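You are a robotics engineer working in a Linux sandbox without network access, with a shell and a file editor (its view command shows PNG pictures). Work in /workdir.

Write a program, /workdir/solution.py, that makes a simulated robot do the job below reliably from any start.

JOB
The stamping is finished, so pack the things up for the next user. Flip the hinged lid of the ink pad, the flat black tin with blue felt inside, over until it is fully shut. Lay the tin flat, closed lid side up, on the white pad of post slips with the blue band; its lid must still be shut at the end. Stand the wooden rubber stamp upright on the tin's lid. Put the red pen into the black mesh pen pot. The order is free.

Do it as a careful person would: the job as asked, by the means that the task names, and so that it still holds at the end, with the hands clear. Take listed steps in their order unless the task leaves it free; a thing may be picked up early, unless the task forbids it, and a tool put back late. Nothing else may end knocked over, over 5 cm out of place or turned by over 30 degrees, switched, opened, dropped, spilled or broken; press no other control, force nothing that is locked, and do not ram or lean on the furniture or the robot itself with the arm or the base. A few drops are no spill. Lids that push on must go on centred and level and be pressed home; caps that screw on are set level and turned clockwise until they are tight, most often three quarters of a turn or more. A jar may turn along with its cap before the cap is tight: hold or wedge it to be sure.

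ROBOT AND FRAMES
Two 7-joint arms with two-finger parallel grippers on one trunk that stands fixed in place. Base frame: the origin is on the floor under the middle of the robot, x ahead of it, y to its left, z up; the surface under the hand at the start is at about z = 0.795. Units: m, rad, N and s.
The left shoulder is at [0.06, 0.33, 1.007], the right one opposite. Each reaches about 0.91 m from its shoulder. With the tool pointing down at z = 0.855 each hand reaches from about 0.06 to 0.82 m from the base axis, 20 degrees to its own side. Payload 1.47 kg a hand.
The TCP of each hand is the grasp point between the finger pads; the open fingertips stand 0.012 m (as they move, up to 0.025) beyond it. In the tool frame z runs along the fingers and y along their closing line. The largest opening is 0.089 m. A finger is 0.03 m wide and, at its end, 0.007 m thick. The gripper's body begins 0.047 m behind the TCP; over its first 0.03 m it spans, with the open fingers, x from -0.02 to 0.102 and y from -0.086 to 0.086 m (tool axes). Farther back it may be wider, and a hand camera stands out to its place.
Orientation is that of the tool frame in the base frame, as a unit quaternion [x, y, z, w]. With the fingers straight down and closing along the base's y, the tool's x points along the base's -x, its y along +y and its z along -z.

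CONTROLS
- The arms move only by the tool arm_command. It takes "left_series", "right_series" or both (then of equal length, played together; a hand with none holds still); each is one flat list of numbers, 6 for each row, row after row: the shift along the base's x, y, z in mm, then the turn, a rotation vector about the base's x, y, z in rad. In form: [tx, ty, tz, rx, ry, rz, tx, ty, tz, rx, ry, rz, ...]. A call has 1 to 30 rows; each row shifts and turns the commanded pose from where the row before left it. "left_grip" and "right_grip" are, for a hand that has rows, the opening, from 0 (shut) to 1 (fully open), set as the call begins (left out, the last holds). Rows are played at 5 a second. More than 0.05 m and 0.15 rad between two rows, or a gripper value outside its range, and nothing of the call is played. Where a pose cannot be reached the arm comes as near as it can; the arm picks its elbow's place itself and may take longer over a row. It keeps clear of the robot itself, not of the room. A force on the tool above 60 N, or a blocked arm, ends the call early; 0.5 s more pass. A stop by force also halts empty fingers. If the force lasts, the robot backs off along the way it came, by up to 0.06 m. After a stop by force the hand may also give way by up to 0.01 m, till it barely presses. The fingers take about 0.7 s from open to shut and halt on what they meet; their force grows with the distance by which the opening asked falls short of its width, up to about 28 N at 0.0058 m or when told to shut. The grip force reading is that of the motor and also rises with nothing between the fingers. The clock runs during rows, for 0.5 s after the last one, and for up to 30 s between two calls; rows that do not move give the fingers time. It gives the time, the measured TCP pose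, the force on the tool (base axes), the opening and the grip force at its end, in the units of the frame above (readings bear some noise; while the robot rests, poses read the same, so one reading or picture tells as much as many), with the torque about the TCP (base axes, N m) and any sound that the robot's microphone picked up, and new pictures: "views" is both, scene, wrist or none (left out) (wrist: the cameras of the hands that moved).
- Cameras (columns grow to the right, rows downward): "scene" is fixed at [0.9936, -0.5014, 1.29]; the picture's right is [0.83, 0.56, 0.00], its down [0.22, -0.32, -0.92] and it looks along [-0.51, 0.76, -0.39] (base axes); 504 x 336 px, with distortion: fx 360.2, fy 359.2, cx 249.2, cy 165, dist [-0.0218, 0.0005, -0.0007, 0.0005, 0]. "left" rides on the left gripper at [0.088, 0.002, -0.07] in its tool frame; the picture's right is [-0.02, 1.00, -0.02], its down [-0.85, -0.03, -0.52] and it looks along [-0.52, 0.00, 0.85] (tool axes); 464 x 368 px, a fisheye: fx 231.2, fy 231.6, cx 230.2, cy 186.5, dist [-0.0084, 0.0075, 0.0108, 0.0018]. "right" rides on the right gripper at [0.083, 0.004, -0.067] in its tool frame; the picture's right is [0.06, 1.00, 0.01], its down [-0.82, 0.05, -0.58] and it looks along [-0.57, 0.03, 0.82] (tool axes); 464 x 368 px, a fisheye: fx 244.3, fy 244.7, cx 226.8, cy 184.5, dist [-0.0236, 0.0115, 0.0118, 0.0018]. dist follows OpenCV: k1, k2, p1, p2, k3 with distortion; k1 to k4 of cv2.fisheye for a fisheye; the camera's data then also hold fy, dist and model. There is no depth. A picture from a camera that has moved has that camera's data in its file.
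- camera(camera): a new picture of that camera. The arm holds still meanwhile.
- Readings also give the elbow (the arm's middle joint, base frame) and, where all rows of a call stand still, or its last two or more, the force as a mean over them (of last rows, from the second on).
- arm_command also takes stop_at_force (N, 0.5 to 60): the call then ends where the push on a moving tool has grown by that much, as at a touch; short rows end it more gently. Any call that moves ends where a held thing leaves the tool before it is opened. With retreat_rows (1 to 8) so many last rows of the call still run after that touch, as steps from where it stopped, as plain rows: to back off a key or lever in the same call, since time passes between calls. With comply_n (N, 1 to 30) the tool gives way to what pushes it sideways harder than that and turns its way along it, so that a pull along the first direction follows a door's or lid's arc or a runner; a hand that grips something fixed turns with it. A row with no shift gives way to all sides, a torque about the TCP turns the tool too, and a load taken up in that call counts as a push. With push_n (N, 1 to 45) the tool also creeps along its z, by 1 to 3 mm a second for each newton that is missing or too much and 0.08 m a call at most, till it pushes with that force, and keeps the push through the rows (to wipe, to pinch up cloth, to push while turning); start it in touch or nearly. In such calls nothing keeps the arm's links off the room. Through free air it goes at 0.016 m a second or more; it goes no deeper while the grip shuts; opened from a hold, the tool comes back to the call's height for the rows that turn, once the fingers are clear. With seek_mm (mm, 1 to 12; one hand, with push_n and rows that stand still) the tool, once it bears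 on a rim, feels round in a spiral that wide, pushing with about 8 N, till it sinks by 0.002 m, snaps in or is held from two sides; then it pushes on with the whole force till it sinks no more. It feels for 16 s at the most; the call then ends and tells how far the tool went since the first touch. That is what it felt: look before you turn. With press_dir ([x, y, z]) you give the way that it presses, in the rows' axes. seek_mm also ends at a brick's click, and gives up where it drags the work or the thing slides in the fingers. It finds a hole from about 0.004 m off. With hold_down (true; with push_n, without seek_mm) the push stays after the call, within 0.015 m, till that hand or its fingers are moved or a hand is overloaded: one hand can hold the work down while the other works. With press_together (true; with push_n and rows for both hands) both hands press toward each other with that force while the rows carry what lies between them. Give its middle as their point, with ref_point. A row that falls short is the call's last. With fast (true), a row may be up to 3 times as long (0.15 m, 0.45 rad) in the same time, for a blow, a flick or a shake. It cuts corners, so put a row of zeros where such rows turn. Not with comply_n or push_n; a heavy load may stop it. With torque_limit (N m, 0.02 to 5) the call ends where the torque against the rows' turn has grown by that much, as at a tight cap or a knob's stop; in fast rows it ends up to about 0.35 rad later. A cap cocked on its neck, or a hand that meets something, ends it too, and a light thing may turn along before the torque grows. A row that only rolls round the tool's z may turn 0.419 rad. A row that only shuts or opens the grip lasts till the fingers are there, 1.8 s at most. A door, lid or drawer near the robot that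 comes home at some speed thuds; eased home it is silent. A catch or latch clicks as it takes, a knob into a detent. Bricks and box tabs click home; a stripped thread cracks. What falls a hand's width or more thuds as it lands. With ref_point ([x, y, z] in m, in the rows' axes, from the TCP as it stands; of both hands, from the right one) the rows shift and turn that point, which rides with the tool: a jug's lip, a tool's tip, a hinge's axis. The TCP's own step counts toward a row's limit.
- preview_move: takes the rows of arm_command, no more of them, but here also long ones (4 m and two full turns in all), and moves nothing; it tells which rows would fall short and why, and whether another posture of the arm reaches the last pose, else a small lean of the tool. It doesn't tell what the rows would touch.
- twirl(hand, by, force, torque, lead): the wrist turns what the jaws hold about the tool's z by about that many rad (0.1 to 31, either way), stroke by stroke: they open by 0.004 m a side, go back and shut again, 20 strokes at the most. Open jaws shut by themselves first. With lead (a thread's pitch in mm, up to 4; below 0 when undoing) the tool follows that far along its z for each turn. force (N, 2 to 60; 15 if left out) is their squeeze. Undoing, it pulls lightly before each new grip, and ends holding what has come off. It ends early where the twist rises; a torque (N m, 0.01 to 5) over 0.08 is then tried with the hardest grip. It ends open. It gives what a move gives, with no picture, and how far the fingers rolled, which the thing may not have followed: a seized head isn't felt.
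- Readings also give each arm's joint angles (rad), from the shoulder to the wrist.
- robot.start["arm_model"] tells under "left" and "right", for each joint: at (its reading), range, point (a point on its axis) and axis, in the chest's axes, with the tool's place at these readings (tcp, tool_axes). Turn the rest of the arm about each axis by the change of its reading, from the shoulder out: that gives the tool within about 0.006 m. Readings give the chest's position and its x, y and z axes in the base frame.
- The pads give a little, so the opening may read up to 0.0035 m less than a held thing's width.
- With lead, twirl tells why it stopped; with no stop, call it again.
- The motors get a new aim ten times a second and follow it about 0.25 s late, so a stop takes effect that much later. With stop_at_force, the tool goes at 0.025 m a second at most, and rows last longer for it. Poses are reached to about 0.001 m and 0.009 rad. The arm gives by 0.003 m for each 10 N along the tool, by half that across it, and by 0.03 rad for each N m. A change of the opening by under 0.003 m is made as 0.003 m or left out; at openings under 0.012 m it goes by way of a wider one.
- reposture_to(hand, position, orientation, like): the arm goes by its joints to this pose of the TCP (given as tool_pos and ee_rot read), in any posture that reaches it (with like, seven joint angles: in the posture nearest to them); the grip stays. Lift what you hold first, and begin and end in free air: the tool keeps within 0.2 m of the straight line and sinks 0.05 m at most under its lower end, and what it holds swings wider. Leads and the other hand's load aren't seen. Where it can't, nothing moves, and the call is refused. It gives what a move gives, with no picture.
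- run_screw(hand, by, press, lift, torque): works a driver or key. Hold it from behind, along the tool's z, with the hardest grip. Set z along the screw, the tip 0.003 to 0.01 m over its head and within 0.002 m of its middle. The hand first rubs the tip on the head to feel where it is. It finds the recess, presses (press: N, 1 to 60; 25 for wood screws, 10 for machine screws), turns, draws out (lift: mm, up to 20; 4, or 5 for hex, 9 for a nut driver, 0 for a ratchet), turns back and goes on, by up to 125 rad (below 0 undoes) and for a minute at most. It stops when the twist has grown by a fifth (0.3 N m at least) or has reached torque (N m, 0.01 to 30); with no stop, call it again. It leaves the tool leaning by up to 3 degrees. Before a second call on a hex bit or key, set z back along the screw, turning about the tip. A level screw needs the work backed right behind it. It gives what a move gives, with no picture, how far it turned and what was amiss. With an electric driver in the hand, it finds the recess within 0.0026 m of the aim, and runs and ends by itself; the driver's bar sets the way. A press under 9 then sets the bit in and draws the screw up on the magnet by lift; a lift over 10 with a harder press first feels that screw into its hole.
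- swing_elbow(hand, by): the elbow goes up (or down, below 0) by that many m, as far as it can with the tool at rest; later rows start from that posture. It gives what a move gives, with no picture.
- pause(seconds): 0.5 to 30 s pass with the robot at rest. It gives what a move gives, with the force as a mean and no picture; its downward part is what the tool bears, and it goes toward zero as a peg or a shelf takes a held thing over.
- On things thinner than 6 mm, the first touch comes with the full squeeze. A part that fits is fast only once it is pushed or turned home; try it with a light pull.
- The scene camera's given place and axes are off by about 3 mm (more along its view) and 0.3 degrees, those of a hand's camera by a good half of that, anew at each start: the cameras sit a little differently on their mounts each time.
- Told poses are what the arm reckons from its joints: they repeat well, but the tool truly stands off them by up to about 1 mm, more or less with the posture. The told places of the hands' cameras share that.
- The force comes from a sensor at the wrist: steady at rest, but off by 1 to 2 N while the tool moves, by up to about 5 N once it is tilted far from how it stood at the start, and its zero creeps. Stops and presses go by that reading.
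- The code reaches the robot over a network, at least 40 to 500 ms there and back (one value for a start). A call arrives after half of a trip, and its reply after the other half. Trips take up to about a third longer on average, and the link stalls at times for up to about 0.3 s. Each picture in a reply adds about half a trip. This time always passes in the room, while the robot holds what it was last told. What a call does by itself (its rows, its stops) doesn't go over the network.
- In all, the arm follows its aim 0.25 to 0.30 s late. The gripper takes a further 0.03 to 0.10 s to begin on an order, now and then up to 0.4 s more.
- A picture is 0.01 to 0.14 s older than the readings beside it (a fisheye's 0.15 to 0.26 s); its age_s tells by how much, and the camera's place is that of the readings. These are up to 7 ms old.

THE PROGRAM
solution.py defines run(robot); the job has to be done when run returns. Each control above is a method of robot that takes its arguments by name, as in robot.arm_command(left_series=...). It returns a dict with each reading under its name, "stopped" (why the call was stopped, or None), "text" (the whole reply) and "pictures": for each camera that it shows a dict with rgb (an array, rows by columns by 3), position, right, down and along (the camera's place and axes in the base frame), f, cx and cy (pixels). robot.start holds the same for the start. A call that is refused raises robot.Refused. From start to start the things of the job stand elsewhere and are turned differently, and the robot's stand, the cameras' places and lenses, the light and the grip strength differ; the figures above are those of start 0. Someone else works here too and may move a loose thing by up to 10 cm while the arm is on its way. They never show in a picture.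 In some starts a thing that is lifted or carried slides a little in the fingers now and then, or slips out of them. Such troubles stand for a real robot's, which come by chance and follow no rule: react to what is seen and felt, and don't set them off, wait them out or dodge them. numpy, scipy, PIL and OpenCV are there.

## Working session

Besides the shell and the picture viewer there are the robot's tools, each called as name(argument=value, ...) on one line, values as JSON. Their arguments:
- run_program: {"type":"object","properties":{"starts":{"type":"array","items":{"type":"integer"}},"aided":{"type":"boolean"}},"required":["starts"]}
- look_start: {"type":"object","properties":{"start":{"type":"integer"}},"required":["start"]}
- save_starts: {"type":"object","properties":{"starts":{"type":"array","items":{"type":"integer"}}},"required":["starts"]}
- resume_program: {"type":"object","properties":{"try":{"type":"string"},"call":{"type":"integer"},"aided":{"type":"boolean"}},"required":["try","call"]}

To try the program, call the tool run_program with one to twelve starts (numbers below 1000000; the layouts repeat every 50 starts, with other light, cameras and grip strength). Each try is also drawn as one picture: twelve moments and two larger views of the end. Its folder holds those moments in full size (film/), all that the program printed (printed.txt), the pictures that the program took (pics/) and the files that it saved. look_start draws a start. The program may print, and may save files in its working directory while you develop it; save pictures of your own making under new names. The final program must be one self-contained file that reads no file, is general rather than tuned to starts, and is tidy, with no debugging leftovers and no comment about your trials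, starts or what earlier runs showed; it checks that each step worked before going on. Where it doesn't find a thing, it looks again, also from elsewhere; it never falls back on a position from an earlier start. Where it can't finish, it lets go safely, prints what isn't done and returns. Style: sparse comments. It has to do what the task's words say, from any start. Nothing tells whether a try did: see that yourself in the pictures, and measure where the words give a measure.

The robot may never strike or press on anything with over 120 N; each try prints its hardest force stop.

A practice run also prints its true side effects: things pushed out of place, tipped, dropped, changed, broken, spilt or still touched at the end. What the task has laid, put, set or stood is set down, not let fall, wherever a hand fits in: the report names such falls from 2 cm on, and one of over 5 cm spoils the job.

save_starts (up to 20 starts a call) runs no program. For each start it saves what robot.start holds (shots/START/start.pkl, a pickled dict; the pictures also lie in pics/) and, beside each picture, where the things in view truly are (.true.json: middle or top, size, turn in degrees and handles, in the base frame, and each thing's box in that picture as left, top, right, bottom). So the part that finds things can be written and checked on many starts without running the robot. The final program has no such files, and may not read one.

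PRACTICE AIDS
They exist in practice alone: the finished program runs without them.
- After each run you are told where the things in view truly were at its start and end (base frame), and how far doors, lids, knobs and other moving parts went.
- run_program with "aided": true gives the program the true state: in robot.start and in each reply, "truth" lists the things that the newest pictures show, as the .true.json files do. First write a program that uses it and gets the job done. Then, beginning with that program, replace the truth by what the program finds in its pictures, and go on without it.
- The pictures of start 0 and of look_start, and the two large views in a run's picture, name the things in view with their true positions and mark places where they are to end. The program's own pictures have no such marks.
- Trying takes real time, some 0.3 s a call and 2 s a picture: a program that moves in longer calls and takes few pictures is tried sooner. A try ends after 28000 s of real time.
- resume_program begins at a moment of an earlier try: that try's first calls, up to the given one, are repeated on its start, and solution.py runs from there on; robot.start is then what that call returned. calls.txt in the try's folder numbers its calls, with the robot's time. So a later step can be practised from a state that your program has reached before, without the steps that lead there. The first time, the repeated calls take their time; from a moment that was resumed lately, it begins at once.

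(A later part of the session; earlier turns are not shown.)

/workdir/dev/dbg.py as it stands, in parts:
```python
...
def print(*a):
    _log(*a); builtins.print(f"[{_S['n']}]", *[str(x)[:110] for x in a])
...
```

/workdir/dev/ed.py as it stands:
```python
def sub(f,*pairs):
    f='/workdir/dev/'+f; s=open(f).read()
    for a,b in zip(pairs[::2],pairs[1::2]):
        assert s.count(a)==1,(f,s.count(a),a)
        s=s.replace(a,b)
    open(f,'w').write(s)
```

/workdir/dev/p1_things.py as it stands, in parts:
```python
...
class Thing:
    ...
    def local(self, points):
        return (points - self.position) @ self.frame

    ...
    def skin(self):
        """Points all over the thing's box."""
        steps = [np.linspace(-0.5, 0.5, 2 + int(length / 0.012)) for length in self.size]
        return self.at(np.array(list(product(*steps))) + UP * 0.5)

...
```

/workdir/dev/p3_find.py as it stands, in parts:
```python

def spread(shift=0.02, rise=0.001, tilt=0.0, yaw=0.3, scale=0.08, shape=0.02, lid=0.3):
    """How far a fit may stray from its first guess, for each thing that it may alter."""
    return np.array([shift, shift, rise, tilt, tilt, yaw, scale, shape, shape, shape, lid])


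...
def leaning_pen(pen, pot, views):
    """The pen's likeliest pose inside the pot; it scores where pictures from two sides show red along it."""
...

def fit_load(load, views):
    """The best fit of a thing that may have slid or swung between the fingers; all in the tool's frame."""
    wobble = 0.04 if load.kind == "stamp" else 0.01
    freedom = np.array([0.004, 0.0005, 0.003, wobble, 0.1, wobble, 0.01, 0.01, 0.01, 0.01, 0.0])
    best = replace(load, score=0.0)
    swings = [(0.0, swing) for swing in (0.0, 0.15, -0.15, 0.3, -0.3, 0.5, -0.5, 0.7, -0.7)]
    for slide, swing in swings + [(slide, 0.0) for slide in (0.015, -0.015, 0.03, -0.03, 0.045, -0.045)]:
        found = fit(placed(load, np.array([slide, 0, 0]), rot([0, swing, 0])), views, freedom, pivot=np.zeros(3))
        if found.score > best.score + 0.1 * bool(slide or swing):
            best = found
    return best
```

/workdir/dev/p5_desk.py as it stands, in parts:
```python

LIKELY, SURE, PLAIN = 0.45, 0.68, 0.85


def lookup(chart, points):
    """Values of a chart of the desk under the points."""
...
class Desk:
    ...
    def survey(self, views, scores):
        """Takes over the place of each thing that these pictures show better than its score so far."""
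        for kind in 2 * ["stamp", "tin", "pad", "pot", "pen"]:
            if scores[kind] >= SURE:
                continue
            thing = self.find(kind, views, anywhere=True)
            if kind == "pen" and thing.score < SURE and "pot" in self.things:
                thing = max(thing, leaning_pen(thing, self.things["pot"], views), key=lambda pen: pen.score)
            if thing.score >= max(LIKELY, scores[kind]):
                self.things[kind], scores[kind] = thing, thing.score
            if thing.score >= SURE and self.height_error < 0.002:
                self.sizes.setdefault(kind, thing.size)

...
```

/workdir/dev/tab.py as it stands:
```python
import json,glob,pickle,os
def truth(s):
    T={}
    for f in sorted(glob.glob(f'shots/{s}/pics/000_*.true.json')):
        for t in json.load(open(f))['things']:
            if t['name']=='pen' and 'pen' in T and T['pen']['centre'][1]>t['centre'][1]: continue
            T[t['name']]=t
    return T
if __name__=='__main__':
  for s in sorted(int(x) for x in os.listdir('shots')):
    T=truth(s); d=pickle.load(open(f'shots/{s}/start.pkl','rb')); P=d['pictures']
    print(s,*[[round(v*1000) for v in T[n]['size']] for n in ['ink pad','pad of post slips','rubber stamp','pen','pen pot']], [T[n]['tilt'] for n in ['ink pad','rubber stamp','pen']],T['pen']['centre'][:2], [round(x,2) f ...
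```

```bash
cd /workdir && cat dev/p6_plan.py
```

```text
TIP_GAP = 0.001


@dataclass
class Grasp:
    """How a thing lies in the tool's frame; for a low one, the heights between which the fingertips must get."""
    load: Thing
    opening: float = 0.0
    cost: float = 0.0
    floor: float = None
    limit: float = None


@dataclass
class Plan:
    hand: Hand
    grasp: Grasp
    goal: Thing
    cost: float
    final: bool = True


def tip_pose(point, yaw, pitch, opening):
    """The tool pose that has the lowest edge of the fingertips at point."""
    frame = tool_frame(yaw, pitch)
    edge = FINGER_HALF_WIDTH * np.sin(pitch)
    return point + heading(yaw) * edge + UP * abs(edge) - frame[:, 2] * fingertip(opening), frame


def tip_height(position, frame, opening):
    return position[2] + frame[2, 2] * fingertip(opening) - FINGER_HALF_WIDTH * abs(frame[2, 0])


def grasps(thing, bearers):
    """Ways to take hold of a thing as it lies, with the fingertips down on the desk or on one of the bearers."""
    width, ways = thing.size[1], []
    floors = [thing.bottom] + [base.top for base in bearers
                               if base.top > thing.bottom + 0.003 and base.covers(thing.middle, 0.1)]

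    def add_low(point, overlap, yaw, pitch, openings, cost):
        for floor, opening in product(floors, openings):
            if floor < point[2] - overlap:
                pose = tip_pose(np.r_[point[:2], floor + TIP_GAP], yaw, pitch, width - 0.002)
                extra = 0.6 * (opening < openings[0]) + 0.3 * (floor > floors[0])
                ways.append(Grasp(seen_from(thing, *pose), opening, cost + extra, floor, point[2] - overlap))

    if thing.kind == "tin":
        for yaw, pitch, back in product(thing.yaw + TWO_WAYS, (0.0, 0.25, 0.45, 0.6, 0.75, 0.9), (0.0, 0.012, 0.024)):
            add_low(thing.middle - heading(yaw) * back, 0.002, yaw, pitch, [FULL_OPENING],
                    1.5 * pitch ** 2 + 0.3 * pitch + 40 * back)
    elif thing.kind == "pen":
        for yaw, pitch, along in product(thing.yaw + TWO_WAYS, (-0.3, -0.15, 0.0, 0.2, 0.4, 0.6), (-0.34, 0.0, 0.32)):
            add_low(thing.at([along, 0, 0.5]), 0.0015, yaw, pitch, [0.04, 0.024], 3 * pitch ** 2 + 0.5 * (along > 0))
    elif thing.upright:
        for turn, pitch in product(ALL_ROUND, (0.0, 0.3, 0.55, 0.8, 1.05)):
            frame = tool_frame(thing.yaw + turn, pitch)
            load = seen_from(thing, thing.at(KNOB) - frame[:, 2] * 0.007, frame)
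            ways.append(Grasp(load, 0.075, 0.7 * pitch ** 2 + 0.5 * abs(np.sin(turn))))
    else:
        along = np.arctan2(thing.frame[1, 2], thing.frame[0, 2])
        for yaw, pitch in product(along + TWO_WAYS, (-0.35, -0.2, 0.0, 0.3, 0.6, 0.85)):
            add_low(thing.at(KNOB), 0.005, yaw, pitch, [0.06, 0.046], pitch ** 2)
    return ways


def goals_on(thing, base):
    """Poses of a thing on top of base, with their costs: best square to it, centred and not jutting out."""
    goals = []
    for turn, shift in product(ALL_ROUND, ((0, 0), (0.1, 0), (-0.1, 0), (0, 0.1), (0, -0.1))):
        goal = replace(thing, position=base.at([*shift, 1]), frame=rot(UP * (base.yaw + turn)))
        foot = base.local(goal.at(BOX[::2] * [0.5, 0.5, 0]))
        jut = max((np.abs(foot[:, :2]) - base.size[:2] / 2).max(), 0)
        askew = abs(np.sin(turn)) + 0.5 * abs(np.sin(2 * turn))
        goals.append((goal, 100 * jut + (1.2 if thing.kind == "tin" else 0.3) * askew + 0.8 * any(shift)))
    return goals


def goals_in(pen, pot):
    """Poses of the pen standing on the pot's floor, on either end, leaning a little."""
    goals = []
    for yaw, end, lean in product(ALL_ROUND, (-1, 1), (-0.35, -0.2, 0.0, 0.2, 0.35)):
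        goal = pen.resting(pot.middle, rot(UP * yaw) @ rot([0, end * np.pi / 2 + lean, 0]), pot.position[2] + 0.003)
        axis = goal.frame[:, 0]
        shift = axis * (goal.middle[2] - pot.middle[2]) / axis[2] * [1, 1, 0]
        goals.append((replace(goal, position=goal.position + shift), 3 * lean ** 2))
    return goals


def release_opening(load):
    return min(load.size[1] + 0.028, FULL_OPENING)


class Planner:
    def __init__(self, rig, desk):
        self.rig, self.desk = rig, desk
        self.eye = np.array(rig.robot.start["pictures"]["scene"]["position"])
        self.parked = {}
        self.balked = {hand: [] for hand in rig.hands}

    def body(self, hand, positions, frames, opening):
        postures, reached = hand.chain.inverse(positions, frames)
        arm = arm_spheres(hand.chain.forward(postures)[2])
        return np.concatenate([place_spheres(hand_spheres(opening), positions, frames), arm], 1), postures, reached

    def parking(self, hand):
        """A pose out of the way of the other hand and of the scene camera, and the arm's spheres there."""
        if hand not in self.parked:
            choices = list(product((0.8, 1.2, 0.4, 1.6, 0.0), (0.3, 0.42), (0.32, 0.45)))
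            positions = np.array([np.r_[hand.chain.shoulder[:2], self.desk.height + height]
                                  + heading(hand.outward * bearing) * radius for bearing, radius, height in choices])
            frames = np.array([tool_frame(hand.outward * bearing) for bearing, _, _ in choices])
            spheres = self.body(hand, positions, frames, FULL_OPENING)[0]
            offsets = spheres[..., :3] - self.eye
            hidden = 0.03 * np.arange(len(choices))
            for thing in self.desk.things.values():
                sight = unit(thing.middle - self.eye)
                ahead = np.maximum(offsets @ sight, 0)
                miss = np.linalg.norm(offsets - ahead[..., None] * sight, axis=2) - spheres[..., 3]
                hidden += (miss < 0.02 + 0.08 * ahead).any(1)
            best = hidden.argmin()
            self.parked[hand] = positions[best], frames[best], spheres[best]
        return self.parked[hand]

    def strain(self, hand, poses, opening, ignore=(), fingers_on=None):
        """What each tool pose costs in posture and tightness; infinite if it can't be had."""
        positions, frames = (np.array(part) for part in zip(*poses))
        spheres, postures, possible = self.body(hand, positions, frames, opening)
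        middles, radii = spheres[..., :3], spheres[0, :, 3]
        finger = np.arange(len(radii)) < FINGER_SPHERES
        gaps = np.where(finger, 1.0, middles[..., 2] - self.desk.height)
        for kind, thing in self.desk.things.items():
            if kind not in ignore:
                upon = (kind in ("pad", "tin")) & (middles[..., 2] - radii > thing.top - 0.003)
                gaps = np.minimum(gaps, np.where(finger & (upon | (kind == fingers_on)), 1.0, thing.distance(middles)))
        gaps = np.minimum(gaps, np.where(middles[..., 2] < hand.chain.shoulder[2],
                                         np.linalg.norm((middles - hand.chain.shoulder)[..., :2], axis=2) - 0.08, 1.0))
        bulky = radii > 0.02
        others = self.parking(self.rig.other(hand))[2][bulky]
        apart = np.linalg.norm(middles[:, bulky, None] - others[:, :3], axis=3) - others[:, 3]
        gaps[:, bulky] = np.minimum(gaps[:, bulky], apart.min(2) - 0.04)
        slack = ((gaps - radii) / np.where(radii > 0.04, 0.05, 0.02)).min(1)
        intrusion = (radii - lookup(self.desk.room, middles)) * (middles[..., 2] - radii < self.desk.height + 0.25)
        cost = 2.5 * (1 - np.clip(slack, 0, 1)) ** 2 + np.clip(25 * intrusion.max(1), 0, 2.0)
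        cost += ramp(-postures[:, 3], -0.95, -0.58) + 1.5 * ramp(np.abs(postures[:, 6]), 1.5, 3.0) ** 2
        cost += 0.3 * np.abs(postures[:, 4]) + 0.8 * np.abs(postures[:, 2]) + 0.05 * np.abs(postures[:, 6])
        for position, frame in self.balked[hand]:
            alike = np.linalg.norm(positions - position, axis=1) + 0.05 * np.linalg.norm(frames - frame, axis=(1, 2))
            cost += 2 * ramp(-alike, -0.04, -0.005)
        return np.where(possible & (slack > 0.15), cost, np.inf)

    def clearance(self, thing):
        """How far a thing would be from the others, leaving aside those that bear it."""
        others = [other for other in self.desk.things.values()
                  if other.kind != thing.kind and other.top > thing.bottom + 0.003]
        skin = thing.skin()
        return min((other.distance(skin).min() for other in others), default=1.0)

    def best_pair(self, hand, ways, goals):
        """The cheapest plan from grasps whose own costs are settled."""
        goals = [(goal, cost) for goal, cost in goals if self.clearance(goal) > 0.005]
        pairs = []
        for grasp, (goal, cost) in product(ways, goals):
            position, frame = tool_pose(grasp.load, goal)
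            if frame[2, 2] < -0.1 and np.linalg.norm(position - 0.247 * frame[:, 2] - hand.chain.shoulder) < 0.725:
                pairs.append((grasp.cost + cost + 0.5 * (1 + frame[2, 2]), grasp, goal, (position, frame)))
        pairs.sort(key=lambda pair: pair[0])
        best = Plan(hand, None, None, np.inf)
        for first in range(0, len(pairs), 300):
            costs, ways, targets, poses = zip(*pairs[first:first + 300])
            if costs[0] > best.cost - 0.1:
                break
            costs = costs + self.strain(hand, poses, release_opening(targets[0]), [targets[0].kind])
            if costs.min() < best.cost:
                best = Plan(hand, ways[costs.argmin()], targets[costs.argmin()], costs.min())
        return best

    def goal_for_load(self, hand, goals):
        return self.best_pair(hand, [Grasp(hand.load)], goals).goal

    def direct(self, thing, goals):
        """The best way for one hand to take a thing to one of its goals."""
        plans, ways = [], grasps(thing, self.desk.bearers(thing.kind))
        ignore = [] if thing is self.desk.things[thing.kind] else [thing.kind]
        for hand in self.rig.hands:
            usable = []
            for opening in {grasp.opening for grasp in ways}:
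                alike = [grasp for grasp in ways if grasp.opening == opening]
                poses = [tool_pose(grasp.load, thing) for grasp in alike]
                strains = self.strain(hand, poses, opening, ignore, fingers_on=thing.kind)
                usable += [replace(grasp, cost=grasp.cost + strain) for grasp, strain in zip(alike, strains)
                           if strain < np.inf]
            plans.append(self.best_pair(hand, usable, goals))
        return min(plans, key=lambda plan: plan.cost)

    def stopovers(self, thing, towards):
        """Poses on the bare desk from which the hand nearest to towards can take a thing on."""
        hand = min(self.rig.hands, key=lambda hand: np.linalg.norm(towards - hand.chain.shoulder))
        spots = self.desk.free_spots(thing.size[0] / 2 + 0.025, thing.kind)
        costs = 4 * np.abs(np.linalg.norm((spots - hand.chain.shoulder)[:, :2], axis=1) - 0.55)
        costs += np.linalg.norm(spots - thing.middle, axis=1)
        for other in self.desk.things.values():
            costs += (other.kind != thing.kind) * ramp(-other.distance(spots), -0.16, -0.08)
        return [(thing.resting(spots[index], rot(UP * (hand.chain.bearing(spots[index]) + turn)), self.desk.height),
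                 costs[index] + 0.8 * abs(np.sin(turn)))
                for index in np.argsort(costs)[:60] for turn in ALL_ROUND[::3]]

    def aside(self, thing, towards):
        return replace(self.direct(thing, self.stopovers(thing, towards)), final=False)

    def transfer(self, thing, goals):
        """The next carry of a thing: straight to a goal or, if that is awkward, to a stopover."""
        plan = self.direct(thing, goals)
        if plan.cost > 2.5:
            first = self.aside(thing, goals[0][0].middle)
            if first.cost < np.inf and first.cost + self.direct(first.goal, goals).cost + 0.8 < plan.cost:
                return first
        return plan

    def way_out(self, thing):
        """The shift that best slides a thing into the open and towards the robot, or None."""
        shifts, costs = [None], [99.0]
        start = min(self.clearance(thing), 0.005) - 0.001
        for yaw, length in product(ALL_ROUND, (0.04, 0.07, 0.1)):
            path = [replace(thing, position=thing.position + heading(yaw) * step)
                    for step in np.linspace(0.01, length, 5)]
            if min(map(self.clearance, path)) > start:
                shifts.append(heading(yaw) * length)
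                reach = min(np.linalg.norm((path[-1].middle - shoulder)[:2]) for shoulder in self.desk.shoulders)
                on_desk = lookup(self.desk.bare, path[-1].skin()) | (thing.distance(path[-1].skin()) < 0.025)
                costs.append(4 * abs(reach - 0.5) - 40 * min(self.clearance(path[-1]), 0.06) - 10 * on_desk.mean())
        return shifts[np.argmin(costs)]

    def vantage(self, hand, view, thing):
        """A nearby pose from which the hand's camera sees a thing past the fingers and the load."""
        view = view.seen_from(hand.position, hand.frame)
        lean = split_frame(hand.frame)[0]
        poses = [(hand.position + heading(yaw) * away + UP * higher, rot(-upright * lean) @ hand.frame)
                 for yaw, away, higher, upright in product(ALL_ROUND[::2], (0.07, 0.13, 0.2), (0.02, 0.08), (0, 0.5))]
        costs = self.strain(hand, poses, hand.opening)
        points = thing.at(ball_points(40) * 0.6 + UP * 0.5)
        for index, (position, frame) in enumerate(poses):
            if self.clearance(placed(hand.load, position - UP * 0.02, frame)) < 0.02:
                costs[index] = np.inf
            costs[index] += 8 * (1 - view.sample((points - position) @ frame)[1].mean())
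            costs[index] += 5 * np.linalg.norm(position - hand.position) + angle_between(frame, hand.frame)
        if costs.min() == np.inf:
            raise Setback(f"the {hand.side} hand can't get a view of the {thing.kind}")
        return poses[costs.argmin()]

    def route(self, hand, position, frame):
        """Rows to a pose that keep the arm and its load above whatever lies on the way."""
        chain, step = hand.chain, 0.04 if hand.load is None else 0.025
        leans = [split_frame(each)[0] for each in (hand.frame, frame)]
        rolls = chain.roll(hand.position, hand.frame), chain.roll(position, frame)
        swing = abs(rolls[1] - rolls[0]) + np.linalg.norm(leans[1] - leans[0])
        shares = np.linspace(0, 1, 2 + int(max(np.linalg.norm(position - hand.position) / step, swing / 0.11)))
        positions = hand.position + np.outer(shares, position - hand.position)
        offsets = (positions - chain.shoulder) * [1, 1, 0]
        radii = np.linalg.norm(offsets, axis=1)
        positions += unit(offsets) * np.maximum(min(radii[0], radii[-1], 0.4) - radii, 0)[:, None]
        frames = np.array([rot(leans[0] + share * (leans[1] - leans[0]))
                           @ tool_frame(chain.bearing(point) + rolls[0] + share * (rolls[1] - rolls[0]))
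                           for share, point in zip(shares, positions)])
        spheres = self.body(hand, positions, frames, FULL_OPENING)[0]
        if hand.load is not None:
            corners = np.c_[hand.load.corners(), np.zeros(len(hand.load.corners()))]
            spheres = np.concatenate([spheres, place_spheres(corners, positions, frames)], 1)
        ground = np.where(lookup(self.desk.room, spheres) < spheres[..., 3], 0.06, 0.015) + self.desk.height
        for thing in self.desk.things.values():
            reach = np.linalg.norm((thing.corners() - thing.middle)[:, :2], axis=1).max()
            near = np.linalg.norm(spheres[..., :2] - thing.middle[:2], axis=2) < reach + spheres[..., 3] + 0.06
            ground = np.maximum(ground, near * thing.top)
        needed = positions[:, 2] + (ground + 0.025 + spheres[..., 3] - spheres[..., 2]).max(1)
        heights = np.maximum(needed, positions[:, 2])
        heights = np.minimum(np.maximum.accumulate(heights), np.maximum.accumulate(heights[::-1])[::-1])
        rows = np.arange(len(shares))
        positions[:, 2] = (heights - 0.02 * np.abs(rows[:, None] - rows)).max(1)
        poses = list(zip(positions, frames))
        return (subdivided([(hand.position, hand.frame), poses[0]], step) + subdivided(poses, 0.048)
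                + subdivided([poses[-1], (position, frame)], step))
```

```bash
cd /workdir && cat dev/p7_job.py dev/dbg.py
```

```text
# Places (ahead, to the left) from which the right and the left hand look over the desk.
LOOKOUTS = [((0.52, -0.30), (0.52, 0.22)), ((0.42, -0.55), (0.60, 0.00)),
            ((0.62, -0.10), (0.45, 0.42)), ((0.35, -0.25), (0.33, 0.15))]
STEPS = {
    "lid": "shutting the ink pad's lid",
    "tin": "laying the ink pad on the post slips",
    "pen": "putting the pen into the pot",
    "stamp": "standing the stamp on the ink pad",
}
DESTINATION = {"tin": "pad", "stamp": "tin", "pen": "pot"}
MOST_FAILURES = 8


def lid_push(tin, yaw, pitch):
    """Tool poses that bring shut fingers from behind the open lid down along its arc."""
    frame = tool_frame(tin.yaw + yaw, pitch)
    poses = []
    for angle, gap in [(tin.lid, 0.022)] + [(angle, 0.0) for angle in np.linspace(tin.lid, 0.35, 8)]:
        lid = replace(tin, lid=angle)
        normal = unit(lid.on_lid(UP) - lid.on_lid([0, 0, 0]))
        thickness = FINGER_HALF_WIDTH * abs(normal @ frame[:, 0]) + 0.007 * abs(normal @ frame[:, 1])
        poses.append((lid.on_lid([0, -0.3, 1]) + normal * (gap + thickness) - frame[:, 2] * fingertip(0), frame))
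    return poses


class Job:
    def __init__(self, robot):
        self.rig = Rig(robot)
        self.first_views = self.rig.views(min(hand.position[2] for hand in self.rig.hands) - 0.33)
        self.desk = Desk(desk_height(self.first_views), [hand.chain.shoulder for hand in self.rig.hands])
        self.things = self.desk.things
        self.planner = Planner(self.rig, self.desk)
        self.missing = list(USUAL_SIZE)
        self.failures = dict.fromkeys([*STEPS, None], 0)
        self.latched, self.catch_force = False, np.inf
        self.set_down, self.taken_from = set(), {}

    def look(self, hand, scene=False):
        return self.rig.look([hand], self.desk.height, scene)

    def travel(self, hand, position, frame, opening=None):
        with self.trying(hand, position, frame):
            hand.move(self.planner.route(hand, position, frame), opening)

    @contextmanager
    def trying(self, hand, position, frame):
        """Makes later plans shun a pose that the hand fails to get to."""
        try:
            yield
        except Slip:
            raise
        except Setback:
            self.planner.balked[hand].append((position, frame))
            raise

    def make_way(self, hand):
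        """Parks the other hand."""
        other = self.rig.other(hand)
        position, frame, _ = self.planner.parking(other)
        if np.linalg.norm(other.position - position) > 0.02:
            self.travel(other, position, frame, FULL_OPENING)

    def overview(self, places):
        """Pictures of the desk from both hands and the scene camera."""
        turns = list(zip(self.rig.hands, places))
        for hand, place in sorted(turns, key=lambda turn: turn[0].outward * (turn[0].position[1] - turn[1][1])):
            position = np.r_[place, self.desk.height + 0.33]
            frame = tool_frame(hand.chain.bearing(position) / 2, 0.5)
            if self.desk.room is not None:
                hand.play(self.planner.route(hand, position, frame), FULL_OPENING)
            astray = np.linalg.norm(hand.position - position) > 0.01 or abs(hand.reading("joint angles")[2]) > 0.3
            if astray and hand.position[2] > self.desk.height + 0.18:
                with suppress(Setback):
                    hand.reposture(position, frame)
        return self.rig.look(self.rig.hands, self.desk.height, scene=True)

    def survey(self):
        """Finds every thing anew, looking from further places while one is in doubt."""
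        scores = dict.fromkeys(USUAL_SIZE, 0.0)
        first = max(self.failures.values()) // 2 % len(LOOKOUTS)
        for places in LOOKOUTS[first:] + LOOKOUTS[:first]:
            views = self.overview(places)
            if not self.things:
                self.desk.height = desk_height(views + self.first_views)
            self.desk.survey(views, scores)
            self.desk.chart(views)
            if min(scores.values()) >= SURE:
                break
        self.missing = [kind for kind, score in scores.items() if score < LIKELY]

    def fingertip_choice(self, points, kind=None):
        """The hand and pose that best set shut fingertips on one of the points."""
        choices = []
        for hand in self.rig.hands:
            angles = list(product(points, ALL_ROUND[::2], (0.0, 0.3, 0.55, 0.8)))
            poses = [tip_pose(point, hand.chain.bearing(point) + yaw, pitch, 0.0) for point, yaw, pitch in angles]
            costs = self.planner.strain(hand, poses, 0.0, fingers_on=kind) + [3 * each[2] for each in angles]
            costs += np.linalg.norm(hand.position - points[0])
            choices.append((costs.min(), hand, poses[costs.argmin()]))
        cost, hand, pose = min(choices, key=lambda choice: choice[0])
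        if cost == np.inf:
            raise Stuck(f"no hand can set its fingertips on the {kind or 'desk'}")
        return hand, *pose

    def feel_desk(self):
        """Takes the desk's exact height by a light touch on a bare spot."""
        self.desk.set_height(np.median([thing.bottom for thing in self.things.values()]), 0.004)
        spots = self.desk.free_spots(0.05 - 0.005 * self.failures[None])
        if not len(spots):
            raise Setback("no bare spot of the desk is in sight")
        nearest = np.argsort(np.linalg.norm(spots - self.things.get("tin", usual("tin")).middle, axis=1))
        hand, position, frame = self.fingertip_choice(spots[nearest[:36:3]])
        self.make_way(hand)
        self.travel(hand, position + UP * 0.05, frame, 0.0)
        with self.trying(hand, position, frame):
            above = hand.touch(position, 0.016)
            hand.rise(0.06)
            if above is None or above > 0.012:
                raise Setback("the desk wasn't felt where it was seen")
        self.desk.set_height(self.desk.height + above, 0.001)

    def tip_lid_over(self):
        angles = list(product(ALL_ROUND[::2], (0.0, 0.3, 0.55, 0.8)))
        for _ in range(5):
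            paths = [lid_push(self.things["tin"], *each) for each in angles]
            costs = np.array([self.planner.strain(hand, [path[0] for path in paths], 0.0)
                              + self.planner.strain(hand, [path[-1] for path in paths], 0.0, ["tin"])
                              + [pitch + 0.4 * abs(np.sin(yaw)) for yaw, pitch in angles]
                              + np.linalg.norm(hand.position - self.things["tin"].middle) for hand in self.rig.hands])
            if costs.min() == np.inf:
                raise Stuck("no hand can get behind the lid")
            side, choice = np.unravel_index(costs.argmin(), costs.shape)
            hand = self.rig.hands[side]
            self.make_way(hand)
            self.travel(hand, paths[choice][0][0] + UP * 0.06, paths[choice][0][1], 0.0)
            moved = self.desk.follow("tin", self.look(hand, scene=True))
            if self.things["tin"].lid < 0.2:
                return
            if moved < 0.015:
                path = lid_push(self.things["tin"], *angles[choice])
                with self.trying(hand, *path[0]):
                    hand.move(hand.line(path[0][0] + UP * 0.03, path[0][1]))
                    blocked = hand.feel(path[0][0], 4.0, 0.005) or hand.play(subdivided(path, 0.005), stop_at_force=12)
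                    hand.rise(0.06)
                    if blocked:
                        raise Setback("the fingers met something firm at the lid")
                return
        raise Setback("the tin doesn't stay where it was seen")

    def lay_fingers_on(self, kind, point_of):
        """Sets shut fingertips lightly on a point of a thing; gives the hand and how much higher they came to rest."""
        for _ in range(5):
            hand, position, frame = self.fingertip_choice([point_of(self.things[kind])], kind)
            self.make_way(hand)
            self.travel(hand, position + UP * 0.09, frame, 0.0)
            moved = self.desk.follow(kind, self.look(hand))
            if self.things[kind].lid > 0.2:
                raise Setback("the lid is still up")
            if moved < 0.006:
                hand.rise(-0.06)
                above = hand.touch(position, 0.008)
                if above is None or above > 0.02:
                    raise Setback(f"the {kind} wasn't felt where it was seen")
                return hand, above
        raise Setback(f"the {kind} doesn't stay where it was seen")

    def shut_lid(self):
        self.rig.heard = ""
        if self.things["tin"].lid > 0.2:
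            self.tip_lid_over()
            self.things["tin"].lid = 0.0
        hand, ajar = self.lay_fingers_on("tin", lambda tin: tin.at([0, -0.3, 1]))
        shut_height = hand.position[2] - ajar
        for force in (8, 16, 28, 46):
            hand.press(force)
            if "click" in self.rig.heard:
                self.catch_force = force
            if force >= self.catch_force:
                break
        self.latched = "click" in self.rig.heard or abs(hand.position[2] - shut_height) < 0.0022
        hand.rise(0.07)
        if not self.latched:
            self.catch_force *= 2
            raise Setback("the lid didn't catch")

    def drag(self, kind):
        """Slides a thing out of a tight or far place under the fingertips."""
        def top_of(thing):
            return np.r_[thing.at([0, 0, 0.17 if kind == "stamp" else 0.5])[:2], thing.top]

        shift = self.planner.way_out(self.things[kind])
        if shift is None or self.things[kind].top > self.things[kind].bottom + 0.04:
            raise Setback(f"the {kind} can't be slid to a better place")
        hand, _ = self.lay_fingers_on(kind, top_of)
        hand.rise(-0.003)
        hand.play(hand.line(hand.position + shift, step=0.005), stop_at_force=15)
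        hand.rise(0.07)

    def goals(self, thing):
        base = self.things[DESTINATION[thing.kind]]
        return goals_in(thing, base) if thing.kind == "pen" else goals_on(thing, base)

    def reach_for(self, kind, plan_for):
        """Brings an open hand just above a thing, following it if it is moved; gives the plan."""
        for _ in range(6):
            plan = plan_for(self.things[kind])
            if plan.cost == np.inf:
                raise Stuck(f"no hand can take the {kind} to its place")
            hand, grasp = plan.hand, plan.grasp
            self.make_way(hand)
            position, frame = tool_pose(grasp.load, self.things[kind])
            depth = self.things[kind].top - tip_height(position, frame, grasp.opening)
            self.travel(hand, position + UP * (depth + 0.075), frame, grasp.opening)
            if self.desk.follow(kind, self.look(hand)) > 0.02:
                continue
            position, frame = tool_pose(grasp.load, self.things[kind])
            hand.move(hand.line(position + UP * (depth + 0.015), frame))
            if self.desk.follow(kind, self.look(hand)) < 0.01:
                return plan
            hand.rise(0.05)
        raise Setback(f"the {kind} doesn't stay where it was seen")

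    def take(self, plan):
        hand, grasp, kind = plan.hand, plan.grasp, plan.goal.kind
        thing = self.things[kind]
        position, frame = tool_pose(grasp.load, thing)
        with self.trying(hand, position, frame):
            hand.move(hand.line(np.r_[position[:2], hand.position[2]], frame))
            if grasp.floor is None:
                blocked = hand.feel(position, 4.0, 0.005)
            else:
                spare = tip_height(position, frame, grasp.opening) - grasp.floor
                above = hand.touch(position - UP * spare, 0.005)
                blocked = above is not None and grasp.floor + above > grasp.limit
                swing = (fingertip(grasp.opening) - fingertip(thing.size[1] - 0.002)) * frame[2, 2]
                hand.rise(TIP_GAP + swing + 0.003 * (above is None), step=0.004)
            if blocked:
                raise Setback(f"the fingers came down on something at the {kind}")
            hand.grip(0.0)
            hand.grip(None)
            if not -0.003 - 0.07 * thing.size[1] < hand.opening - thing.size[1] < 0.007:
                raise Setback(f"the fingers shut to {hand.opening * 1000:.0f} mm, which isn't the {kind}")
        self.set_down.discard(kind)
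        self.taken_from[kind] = self.things.pop(kind)
        hand.load = seen_from(thing, hand.position, hand.frame)
        hand.rise(0.03, step=0.01)

    def check_load(self, hand, views):
        """Sees how the load lies in the fingers; tells whether it has slid."""
        load = fit_load(hand.load, [view.seen_from(*hand.measured()) for view in views])
        if load.score < SURE or moved_by(load, hand.load) < 0.004:
            return False
        hand.load = replace(load, size=hand.load.size)
        return True

    def hover(self, hand, goal):
        position, frame = tool_pose(hand.load, goal)
        if goal.kind != "pen" or goal.upright:
            return position + UP * 0.04, frame
        tip = min(goal.at([[-0.5, 0, 0.5], [0.5, 0, 0.5]]), key=lambda end: end[2])
        return position + self.things["pot"].at(UP) + UP * 0.025 - tip, frame

    def carry(self, hand, goal):
        """Brings the load above its destination, allowing for whatever has moved meanwhile; gives the goal."""
        base, stepped_back = DESTINATION[goal.kind], False
        for _ in range(8):
            self.travel(hand, *self.hover(hand, goal))
            views = self.look(hand, scene=True)
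            slid = self.check_load(hand, views)
            views = [view.without([hand.held()]) for view in views]
            found = self.desk.find(base, views)
            still_there = moved_by(found, self.things[base]) < 0.012 if found.score >= SURE else stepped_back
            if still_there and not slid:
                return goal
            if not still_there:
                own = next(view for view in views if view.fisheye)
                self.travel(hand, *self.planner.vantage(hand, own, self.things[base]))
                moved = self.desk.follow(base, [view.without([hand.held()]) for view in self.look(hand, scene=True)])
                if stepped_back and moved < 0.006 and not slid:
                    self.travel(hand, *self.hover(hand, goal))
                    return goal
                stepped_back = True
            goal = self.planner.goal_for_load(hand, self.goals(hand.held()))
            if goal is None:
                raise Setback(f"the {base} is out of this hand's reach")
        raise Setback(f"the {base} doesn't stay where it was seen")

    def put_down(self, hand, goal):
        """Lowers the load till it is borne, and lets go if that happens at the height of its destination."""
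        above = hand.touch(tool_pose(hand.load, goal)[0], 0.014)
        lowest, highest = {"tin": (-0.006, 0.012), "stamp": (-0.01, 0.012), "pen": (-0.014, 0.025)}[goal.kind]
        if above is None or not lowest < above < highest:
            hand.rise(0.04)
            raise Setback(f"the {goal.kind} didn't come to rest where it should")
        self.let_go(hand, goal)
        self.set_down.add(goal.kind)

    def put_aside(self, hand, goal):
        self.travel(hand, *self.hover(hand, goal))
        self.lower_and_let_go(hand, goal)

    def lower_and_let_go(self, hand, goal):
        for depth in (0.0, 0.025, 0.05):
            if hand.touch(tool_pose(hand.load, goal)[0] - UP * depth, 0.013) is not None:
                break
        self.let_go(hand, goal)

    def let_go(self, hand, thing):
        self.things[thing.kind], hand.load = thing, None
        hand.grip(release_opening(thing))
        hand.rise(0.03, step=0.006)
        hand.rise(0.06)

    def move_thing(self, kind, plan_for):
        plan = self.reach_for(kind, plan_for)
        self.take(plan)
        if plan.final:
            self.put_down(plan.hand, self.carry(plan.hand, plan.goal))
        else:
            self.put_aside(plan.hand, plan.goal)

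    def make_room(self, kind):
        """Clears the stamp or the pen away from a thing or its destination, or else slides the thing itself."""
        ends = [self.things[each] for each in (kind, DESTINATION[kind]) if each in self.things]
        for blocker, near in (("pen", 0.025), ("stamp", 0.08)):
            if blocker != kind and blocker not in self.missing and not (blocker == "pen" and self.pen_in_pot()):
                if min(end.distance(self.things[blocker].skin()).min() for end in ends) < near:
                    self.move_thing(blocker, lambda thing: self.planner.aside(thing, thing.middle))
                    return
        self.drag(kind)

    def attempt(self, step):
        try:
            if step == "lid":
                self.shut_lid()
            elif self.failures[step] % 4 == 3 and self.planner.clearance(self.things[step]) < 0.03:
                self.failures[step] += 1
                self.make_room(step)
            else:
                self.move_thing(step, lambda thing: self.planner.transfer(thing, self.goals(thing)))
        except Stuck as stuck:
            print(f"Making room: {stuck}.")
            self.failures[step] += 1
            self.make_room("tin" if step == "lid" else step)

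    def free_hands(self):
        """After a setback: sets down what is still held, opens the fingers and draws them up."""
        for hand in self.rig.hands:
            if hand.load is not None and hand.empty():
                thing, hand.load = hand.held(), None
                self.things[thing.kind] = thing.resting(thing.middle, rot(UP * thing.yaw), self.desk.height)
                self.latched &= thing.kind != "tin"
            if hand.load is not None:
                goals = self.planner.stopovers(hand.held(), hand.chain.shoulder)
                goal = self.planner.goal_for_load(hand, goals + [(self.taken_from[hand.load.kind], 3.0)])
                if goal is None:
                    raise Setback(f"there is no room to set the {hand.load.kind} down")
                self.put_aside(hand, goal)
            elif hand.position[2] < self.desk.height + 0.1:
                hand.grip(min(hand.opening + 0.02, FULL_OPENING))
                hand.rise(0.07)

    def pen_in_pot(self):
        pen, pot = self.things.get("pen"), self.things.get("pot")
        return bool(pen and pot and pot.covers(pen.middle) and not pen.upright)

    def undone(self):
        """The steps that the last survey doesn't show as done."""
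        tin, pad, stamp, pen, pot = (None if kind in self.missing else self.things.get(kind) for kind in USUAL_SIZE)
        if tin and tin.lid > 0.2:
            self.latched = False
        done = {
            "lid": tin and self.latched,
            "tin": tin and pad and pad.covers(tin.middle, -0.025) and "tin" in self.set_down,
            "pen": pen and pot and self.pen_in_pot(),
            "stamp": stamp and tin and stamp.upright and tin.covers(stamp.middle, -0.018) and "stamp" in self.set_down,
        }
        return [step for step in STEPS if not done[step]]

    def next_step(self):
        undone = self.undone()
        waits_for = {"tin": {"lid"}, "stamp": {"lid", "tin"}}
        needs = {"lid": {"tin"}, **{kind: {kind, base} for kind, base in DESTINATION.items()}}
        ready = [step for step in undone if self.failures[step] < MOST_FAILURES
                 and not needs[step] & set(self.missing) and not waits_for.get(step, set()) & set(undone)]
        return min(ready, key=lambda step: self.failures[step] // 2, default=None)

    def work(self):
        for _ in range(40):
            step = None
            try:
                self.free_hands()
                self.survey()
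                if self.desk.height_error > 0.002 and self.things and self.failures[None] < 4:
                    self.feel_desk()
                step = self.next_step()
                if step is None:
                    return
                self.attempt(step)
            except Setback as setback:
                print(f"Setback: {setback}.")
                self.failures[step] += 1
                if self.failures[None] >= MOST_FAILURES:
                    return

    def withdraw(self):
        """Leaves nothing in the hands, and the hands clear of the desk."""
        for hand in self.rig.hands:
            with suppress(Setback):
                if hand.load is not None:
                    thing = hand.held()
                    self.lower_and_let_go(hand, thing.resting(thing.middle, thing.frame, self.desk.height))
            with suppress(Setback):
                if hand.position[2] < self.desk.height + 0.2:
                    hand.load = None
                    hand.grip(min(hand.opening + 0.02, FULL_OPENING))
                    hand.rise(self.desk.height + 0.22 - hand.position[2])


def run(robot):
    job = Job(robot)
    try:
        job.work()
    finally:
        job.withdraw()
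    for step in job.undone():
        print(f"Not done: {STEPS[step]}.")


# ---- development instrumentation ----
import pickle, time, builtins, traceback
np.set_printoptions(precision=3, suppress=True, linewidth=200)
_LOG = open("log.txt", "w"); _REC = []; _S = {"truth": {}, "rig": None, "n": 0}
_NAMES = {'ink pad': 'tin', 'pad of post slips': 'pad', 'rubber stamp': 'stamp', 'pen': 'pen', 'pen pot': 'pot', 'ink pad lid': 'lid'}
def _log(*a):
    builtins.print(f"[{_S['n']} {_S['rig'].readings.get('clock') if _S['rig'] else 0}]", *a, file=_LOG, flush=True)
def print(*a):
    _log(*a); builtins.print(f"[{_S['n']}]", *[str(x)[:110] for x in a])
def _wrap(cls, name, after):
    f = getattr(cls, name)
    def g(self, *a, **k):
        t = time.process_time(); r = f(self, *a, **k); after(self, r, time.process_time() - t, *a, **k); return r
    setattr(cls, name, g)
def _call(self, r, dt, control, **k):
    _S["rig"] = self; _S["n"] += 1
    pens = [t for t in r.get("truth") or [] if t["name"] == "pen"]
    if r.get("pictures"):
        _S["truth"] = {_NAMES[t["name"]]: t for t in r.get("truth") or [] if t["name"] in _NAMES}
        if pens: _S["truth"]["pen"] = max(pens, key=lambda t: t["centre"][1])
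        job = _S["job"]
        _REC.append(dict(n=_S["n"], reply=dict(r), things={k: vars(t).copy() for k, t in job.things.items()}, height=job.desk.height,
                         loads={h.side: vars(h.load).copy() for h in self.hands if h.load is not None}, stack=[f.name for f in traceback.extract_stack()][5:]))
    if r.get("stopped") or r.get("heard"):
        _log("   stop:", str(r.get("stopped"))[:75], "heard:", r.get("heard"), [(r[h.side + "_tool_pos"]) for h in self.hands if h.side + "_series" in k])
def _desc(t):
    s = f"{t.kind} sc {t.score:.2f} at {t.middle} yaw {np.degrees(t.yaw):.0f} tilt {np.degrees(np.arccos(min(1, t.frame[2,2]))):.0f} size {(t.size*1000).round(1)}" + (f" lid {np.degrees(t.lid):.0f}" if t.kind == "tin" else "")
    T = _S["truth"].get(t.kind)
    if T: s += f" ERR {((t.middle - T['centre'])*1000).round()} yaw {np.degrees(wrap(t.yaw - np.radians(T['yaw']), np.pi)):.0f} tilt {T['tilt']}"
    return s
def _plan(self, p, dt, *a, **k):
    if p.goal is None: return _log("plan none")
    g = tool_pose(p.grasp.load, self.desk.things[p.goal.kind]); e = tool_pose(p.grasp.load, p.goal)
    _log(f"plan {p.goal.kind} {p.hand.side} final={p.final} cost {p.cost:.2f} (grasp {p.grasp.cost:.2f}) pitch {np.arcsin(g[1][2,0]):.2f}->{np.arcsin(e[1][2,0]):.2f} roll {p.hand.chain.roll(*g):.2f}->{p.hand.chain.roll(*e):.2f} to {p.goal.middle} {dt:.1f}s")
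_wrap(Rig, "call", _call)
_wrap(Desk, "find", lambda self, r, dt, *a, **k: _log(" find", _desc(r), f"{dt:.1f}s"))
_lp = leaning_pen
def leaning_pen(*a):
    r = _lp(*a); _log(" in pot", _desc(r)); return r
_wrap(Planner, "vantage", lambda self, r, dt, hand, *a, **k: _log("vantage", r[0] - hand.position, round(angle_between(r[1], hand.frame), 2), f"{dt:.1f}s"))
_wrap(Planner, "way_out", lambda self, r, dt, *a, **k: _log("way_out", r, f"{dt:.1f}s"))
_wrap(Desk, "set_height", lambda self, r, dt, *a, **k: _log("height", round(self.height, 4)))
_wrap(Planner, "transfer", _plan)
_wrap(Hand, "touch", lambda self, r, dt, *a, **k: _log("touch", self.side, r if r is None else round(r * 1000, 1), "q", self.reading("joint angles")))
_wrap(Hand, "grip", lambda self, r, dt, *a, **k: _log("grip", self.side, a, self.opening))
_wrap(Job, "next_step", lambda self, r, dt, *a, **k: _log("STEP", r, "missing", self.missing))
if hasattr(Job, "check_load"): _wrap(Job, "check_load", lambda self, r, dt, hand, *a, **k: _log(" load", r, _desc(hand.held()), hand.opening))
_wrap(Job, "__init__", lambda self, r, dt, *a, **k: _S.update(job=self))
_run = run
def run(robot):
    t0 = time.time()
    try:
        _run(robot)
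    finally:
        pickle.dump((dict(robot.start), _REC), open("rec.pkl", "wb"))
        _log("real", round(time.time() - t0), "cpu", round(time.process_time()))
```

```bash
cd /workdir && cat dev/lib.py dev/t8.py dev/lg.sh dev/ed.py dev/pic.py; ls runs | tail -50 | tr '\n' ' '
```

```text
import sys,pickle,time,os,glob
sys.path.insert(0,'/workdir/dev')
for _f in sorted(glob.glob('/workdir/dev/p[0-9]_*.py')): exec(compile(open(_f).read(),_f,'exec'))
np.set_printoptions(precision=4,suppress=True,linewidth=200)
from mont import mont
from tab import truth
NAMES={'ink pad':'tin','pad of post slips':'pad','rubber stamp':'stamp','pen':'pen','pen pot':'pot'}
def true_things(T):
    if isinstance(T,list):
        D={}
        for t in T:
            if t['name']=='pen' and 'pen' in D and D['pen']['centre'][1]>t['centre'][1]: continue
            D[t['name']]=t
        T=D
    out={}
    for n,k in NAMES.items():
        if n in T:
            t=T[n]; us=np.array(USUAL_SIZE[k]); big=us.argmax(); size=us*t['size'][big]/us[big]
            out[k]=Thing(k,np.r_[t['centre'][:2],t['foot_top_z'][0]],rot(UP*np.radians(t['yaw'])),size,np.radians(T['ink pad lid']['now']) if k=='tin' and 'ink pad lid' in T else 0)
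            out[k].tilt=t['tilt']; out[k].centre=np.array(t['centre'])
    return out
def spheres_of(r,start):
    out=[]
    for s in ('left','right'):
        p=np.array([r[s+'_tool_pos']]); R=Rotation.from_quat([r[s+'_ee_rot']]).as_matrix(); w=r[s+'_gripper_width']
        out.append(place_spheres(hand_spheres(w),p,R)[0])
        out.append(arm_spheres(Chain(start,s).forward(np.array([r[s+'_joint angles']]))[2])[0])
    return np.vstack(out)
def draw(v,things,S=2,col=(0,255,0),im=None,mask=True):
    if im is None:
        im=np.clip(v.image[...,2::-1]*140,0,255).astype(np.uint8).copy()
        if mask: im[v.image[...,3]<0.5,2]=120
        im=cv2.resize(im,None,fx=S,fy=S,interpolation=cv2.INTER_CUBIC)
    for t in things:
        if t is None: continue
        for c,P in t.parts():
            h=cv2.convexHull(v.flatten(P,t.middle).astype(np.float32),returnPoints=False)[:,0]
            Q=np.vstack([np.linspace(P[a],P[b],6) for a,b in zip(h,np.roll(h,-1))])
            px=(v.project(Q)+0.5)*S-0.5
            cv2.polylines(im,[(np.clip(px,-5000,5000)*8).astype(np.int32)],True,col,1,cv2.LINE_AA,3)
    return im
def crop(v,im,t,S,size=300,r=None):
    c=(v.project(t.middle[None])[0]+0.5)*S; r=(r or max(t.size)*0.8)/v.pixel_size(t.middle)*S
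    M=np.array([[size/2/r,0,size/2-c[0]*size/2/r],[0,size/2/r,size/2-c[1]*size/2/r]])
    return cv2.warpAffine(im,M,(size,size),flags=cv2.INTER_AREA if r>size/2 else cv2.INTER_LINEAR)
class FakeRobot:
    class Refused(Exception): pass
    def __init__(s,start): s.start=start
def load_run(d):
    if not os.path.isdir(d): d=glob.glob(f'/workdir/runs/{d}')[-1]
    return pickle.load(open(d+'/rec.pkl','rb'))
def views_of(start,e,height=None):
    r=e['reply']; sp=spheres_of(r,start)
    loads=[placed(Thing(**l),np.array(r[s+'_tool_pos']),Rotation.from_quat(r[s+'_ee_rot']).as_matrix()) for s,l in e['loads'].items()]
    return [View(p,sp,height or e['height']).without(loads) for p in r['pictures'].values()]
def state_at(start,rec,i):
    rig=Rig(FakeRobot(start)); e=rec[i]; rig.readings=e['reply']
    for h in rig.hands: h.position,h.frame=h.measured()
    desk=Desk(e['height'],[h.chain.shoulder for h in rig.hands]); desk.things={k:Thing(**t) for k,t in rec[1]['things'].items()}
    desk.chart(views_of(start,rec[0],e['height']))
    desk.height_error=0.001; desk.things={k:Thing(**t) for k,t in e['things'].items()}
    return rig,desk,Planner(rig,desk)
def chart_img(desk):
    im=np.zeros(desk.bare.shape+(3,),np.uint8); im[desk.room>0]=(90,60,0); im[desk.bare]=(200,200,200)
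    P=grid(AREA_X,AREA_Y,desk.height+0.004)
    for t in desk.things.values(): im[t.distance(P)<0.002]=(0,0,255)
    return im[::-1,::-1].copy()
# replays every survey picture set: t8.py runs...  (fresh search for the first, tracking for the later)
exec(open('/workdir/dev/lib.py').read())
from multiprocessing import Pool
cv2.setNumThreads(1)
def one(d):
    start,rec=load_run(d); out=[]
    for i,e in enumerate(rec):
        if 'overview' not in e['stack']: continue
        sh=[Chain(start,s).shoulder for s in('right','left')]
        desk=Desk(e['height'],sh); desk.things={k:Thing(**t) for k,t in e['things'].items()}
        V=views_of(start,e)
        if i==0: desk.height=desk_height(V)
        else: desk.height_error=0.001
        sc=dict.fromkeys(USUAL_SIZE,0.0); t0=time.time(); desk.survey(V,sc); o=f"{d[5:]} {e['n']:3d}"; bad=False
        for k in sc:
            T=[t for t in e['reply']['truth'] if NAMES.get(t['name'])==k]
            er=min([np.linalg.norm(desk.things[k].middle-t['centre']) for t in T],default=np.nan)*1000 if sc[k] else -1
            o+=f" | {k} {sc[k]:.2f} {er:3.0f}"; bad|=sc[k]<0.75 or er>(15 if k=='pen' else 8)
        out.append((bad,o+f" {time.time()-t0:.0f}s"))
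    return out
with Pool(2) as p:
    n=0
    for o in p.imap(one,sorted(sum([glob.glob('runs/'+a) for a in sys.argv[1:]],[]))):
        n+=len(o)
        for bad,l in o:
            if bad: print(l,flush=True)
    print(n,'surveys')
# lg.sh run from to [grep]
awk -v a=$2 -v b=$3 '{n=substr($1,2)+0; if(n>=a&&n<=b)print}' /workdir/runs/$1/log.txt | grep -E "${4:-.}" | sed 's/stopped in row//; s/the force on the tool changed by as much as/F/; s/heard: None//; s/  */ /g' | cut -c1-${W:-170}
def sub(f,*pairs):
    f='/workdir/dev/'+f; s=open(f).read()
    for a,b in zip(pairs[::2],pairs[1::2]):
        assert s.count(a)==1,(f,s.count(a),a)
        s=s.replace(a,b)
    open(f,'w').write(s)
# pic.py run:call:cam[:kind] ...  (raw picture with the known things' outlines; with kind, a crop)
exec(open('/workdir/dev/lib.py').read())
ims=[];cache={}
for a in sys.argv[1:]:
    d,n,cam,*k=a.split(':')
    start,rec=cache.setdefault(d,load_run(d))
    i=[j for j,e in enumerate(rec) if e['n']>=int(n)][0]; e=rec[i]; P=e['reply']['pictures']
    p=P[cam] if cam in P else [v for c,v in P.items() if c!='scene'][0]
    v=View(p,[],e['height']); th={q:Thing(**t) for q,t in rec[min(i+1,len(rec)-1)]['things'].items()}
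    th={**{q:Thing(**t) for q,t in e['things'].items()},**th}
    S=3 if k else 1
    im=cv2.resize(np.array(p['rgb'])[...,::-1].copy(),None,fx=S,fy=S,interpolation=cv2.INTER_CUBIC)
    im=draw(v,[th[k[0]]] if k else [t for t in th.values() if (t.middle-v.position)@v.axes[2]>0.03],S,im=im)
    if k: im=crop(v,im,th[k[0]],S,size=330)
    im=cv2.resize(im,None,fx=330/im.shape[0],fy=330/im.shape[0])[:,:495]; c=np.zeros((330,495 if any(a.count(':')==2 for a in sys.argv[1:]) else 330,3),np.uint8); c[:,:im.shape[1]]=im; ims.append(c)
n=1500//ims[0].shape[1]
if len(ims)>n: ims+=[ims[0]*0]*(-len(ims)%n)
cv2.imwrite('/workdir/view/a.png',np.vstack([np.hstack(ims[i:i+n]) for i in range(0,len(ims),n)]))
003_start0 004_start0 004_start1 005_start17 006_start1 007_start0 007_start2 007_start3 007_start4 007_start5 007_start7 008_start10 008_start11 008_start12 008_start13 008_start2 008_start3 008_start5 008_start6 008_start8 008_start9 009_start10 009_start14 009_start15 009_start16 009_start17 009_start18 009_start19 009_start20 009_start21 009_start6 010_start22 010_start23 010_start24 010_start25 010_start26 010_start27 010_start28 010_start29 010_start30 010_start31 
```

```bash
cd /workdir/dev && python3 - <<'E'
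from ed import sub
sub('p5_desk.py','''            if kind == "pen" and thing.score < SURE and "pot" in self.things:
                thing = max(thing, leaning_pen(thing, self.things["pot"], views), key=lambda pen: pen.score)
''','''            if kind == "pen" and "pot" in self.things:
                thing = lying_or_leaning(thing, self.things["pot"], views)
''')
sub('p3_find.py','''def fit_load(load, views):''','''def lying_or_leaning(pen, pot, views):
    """Chooses between a pen as it was fitted and one that stands in the pot, which may look alike from one side."""
    inside = np.linalg.norm(pot.local(pen.skin())[:, :2], axis=1) < pot.size[0] / 2 - 0.008
    if pen.upright and inside.any():
        pen = replace(pen, score=0.0)
    return pen if pen.score >= PLAIN else max(pen, leaning_pen(pen, pot, views), key=lambda each: each.score)


def fit_load(load, views):''')
sub('p5_desk.py','''LIKELY, SURE, PLAIN = 0.45, 0.68, 0.85


''','')
sub('p3_find.py','''def spread(shift''','''LIKELY, SURE, PLAIN = 0.45, 0.68, 0.85


def spread(shift''')
E
cd /workdir; nproc; time python3 dev/t8.py '010_start2[58]' '010_start3*'
```

```text
2
26 surveys
real	0m30.736s
user	0m54.144s
sys	0m0.646s
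```

```bash
cd /workdir; ls shots | tr '\n' ' '; echo; python3 - <<'E'
import json,glob
out=[]
for d in sorted(glob.glob('shots/*'),key=lambda s:int(s.split('/')[1])):
    for f in glob.glob(d+'/**/*.true.json',recursive=True):
        T=json.load(open(f)); T=T if isinstance(T,list) else T.get('things',T)
        l=[t for t in T if t['name']=='ink pad lid']
        if l: out.append(l[0]['now']); last=l[0]; break
print(out); print(last)
E
```

```text
0 1 10 11 12 13 14 15 16 17 18 19 2 20 21 22 23 24 25 26 27 28 29 3 30 31 32 33 34 35 4 5 50 51 52 53 6 7 8 9 
[93.3, 80.0, 74.4, 93.5, 91.7, 80.0, 93.7, 89.6, 90.5, 83.9, 80.0, 94.2, 70.8, 80.0, 89.9, 93.9, 80.0, 88.6, 87.0, 92.2, 90.4, 80.0, 80.0, 68.9, 72.3, 92.8, 80.0, 91.9, 88.8, 87.2, 72.6, 73.6, 68.5, 86.9, 85.9, 75.9, 93.3, 80.0, 74.4, 93.5]
{'name': 'ink pad lid', 'centre': [0.835, -0.18, 0.769], 'handles': [[0.834, -0.18, 0.802]], 'moves': 'turns', 'axis': [0.22, 0.98, 0.0], 'pivot': [0.826, -0.179, 0.733], 'now': 93.5, 'shut_open': [0.0, 179.0], 'box': [322, 225, 360, 265]}
```

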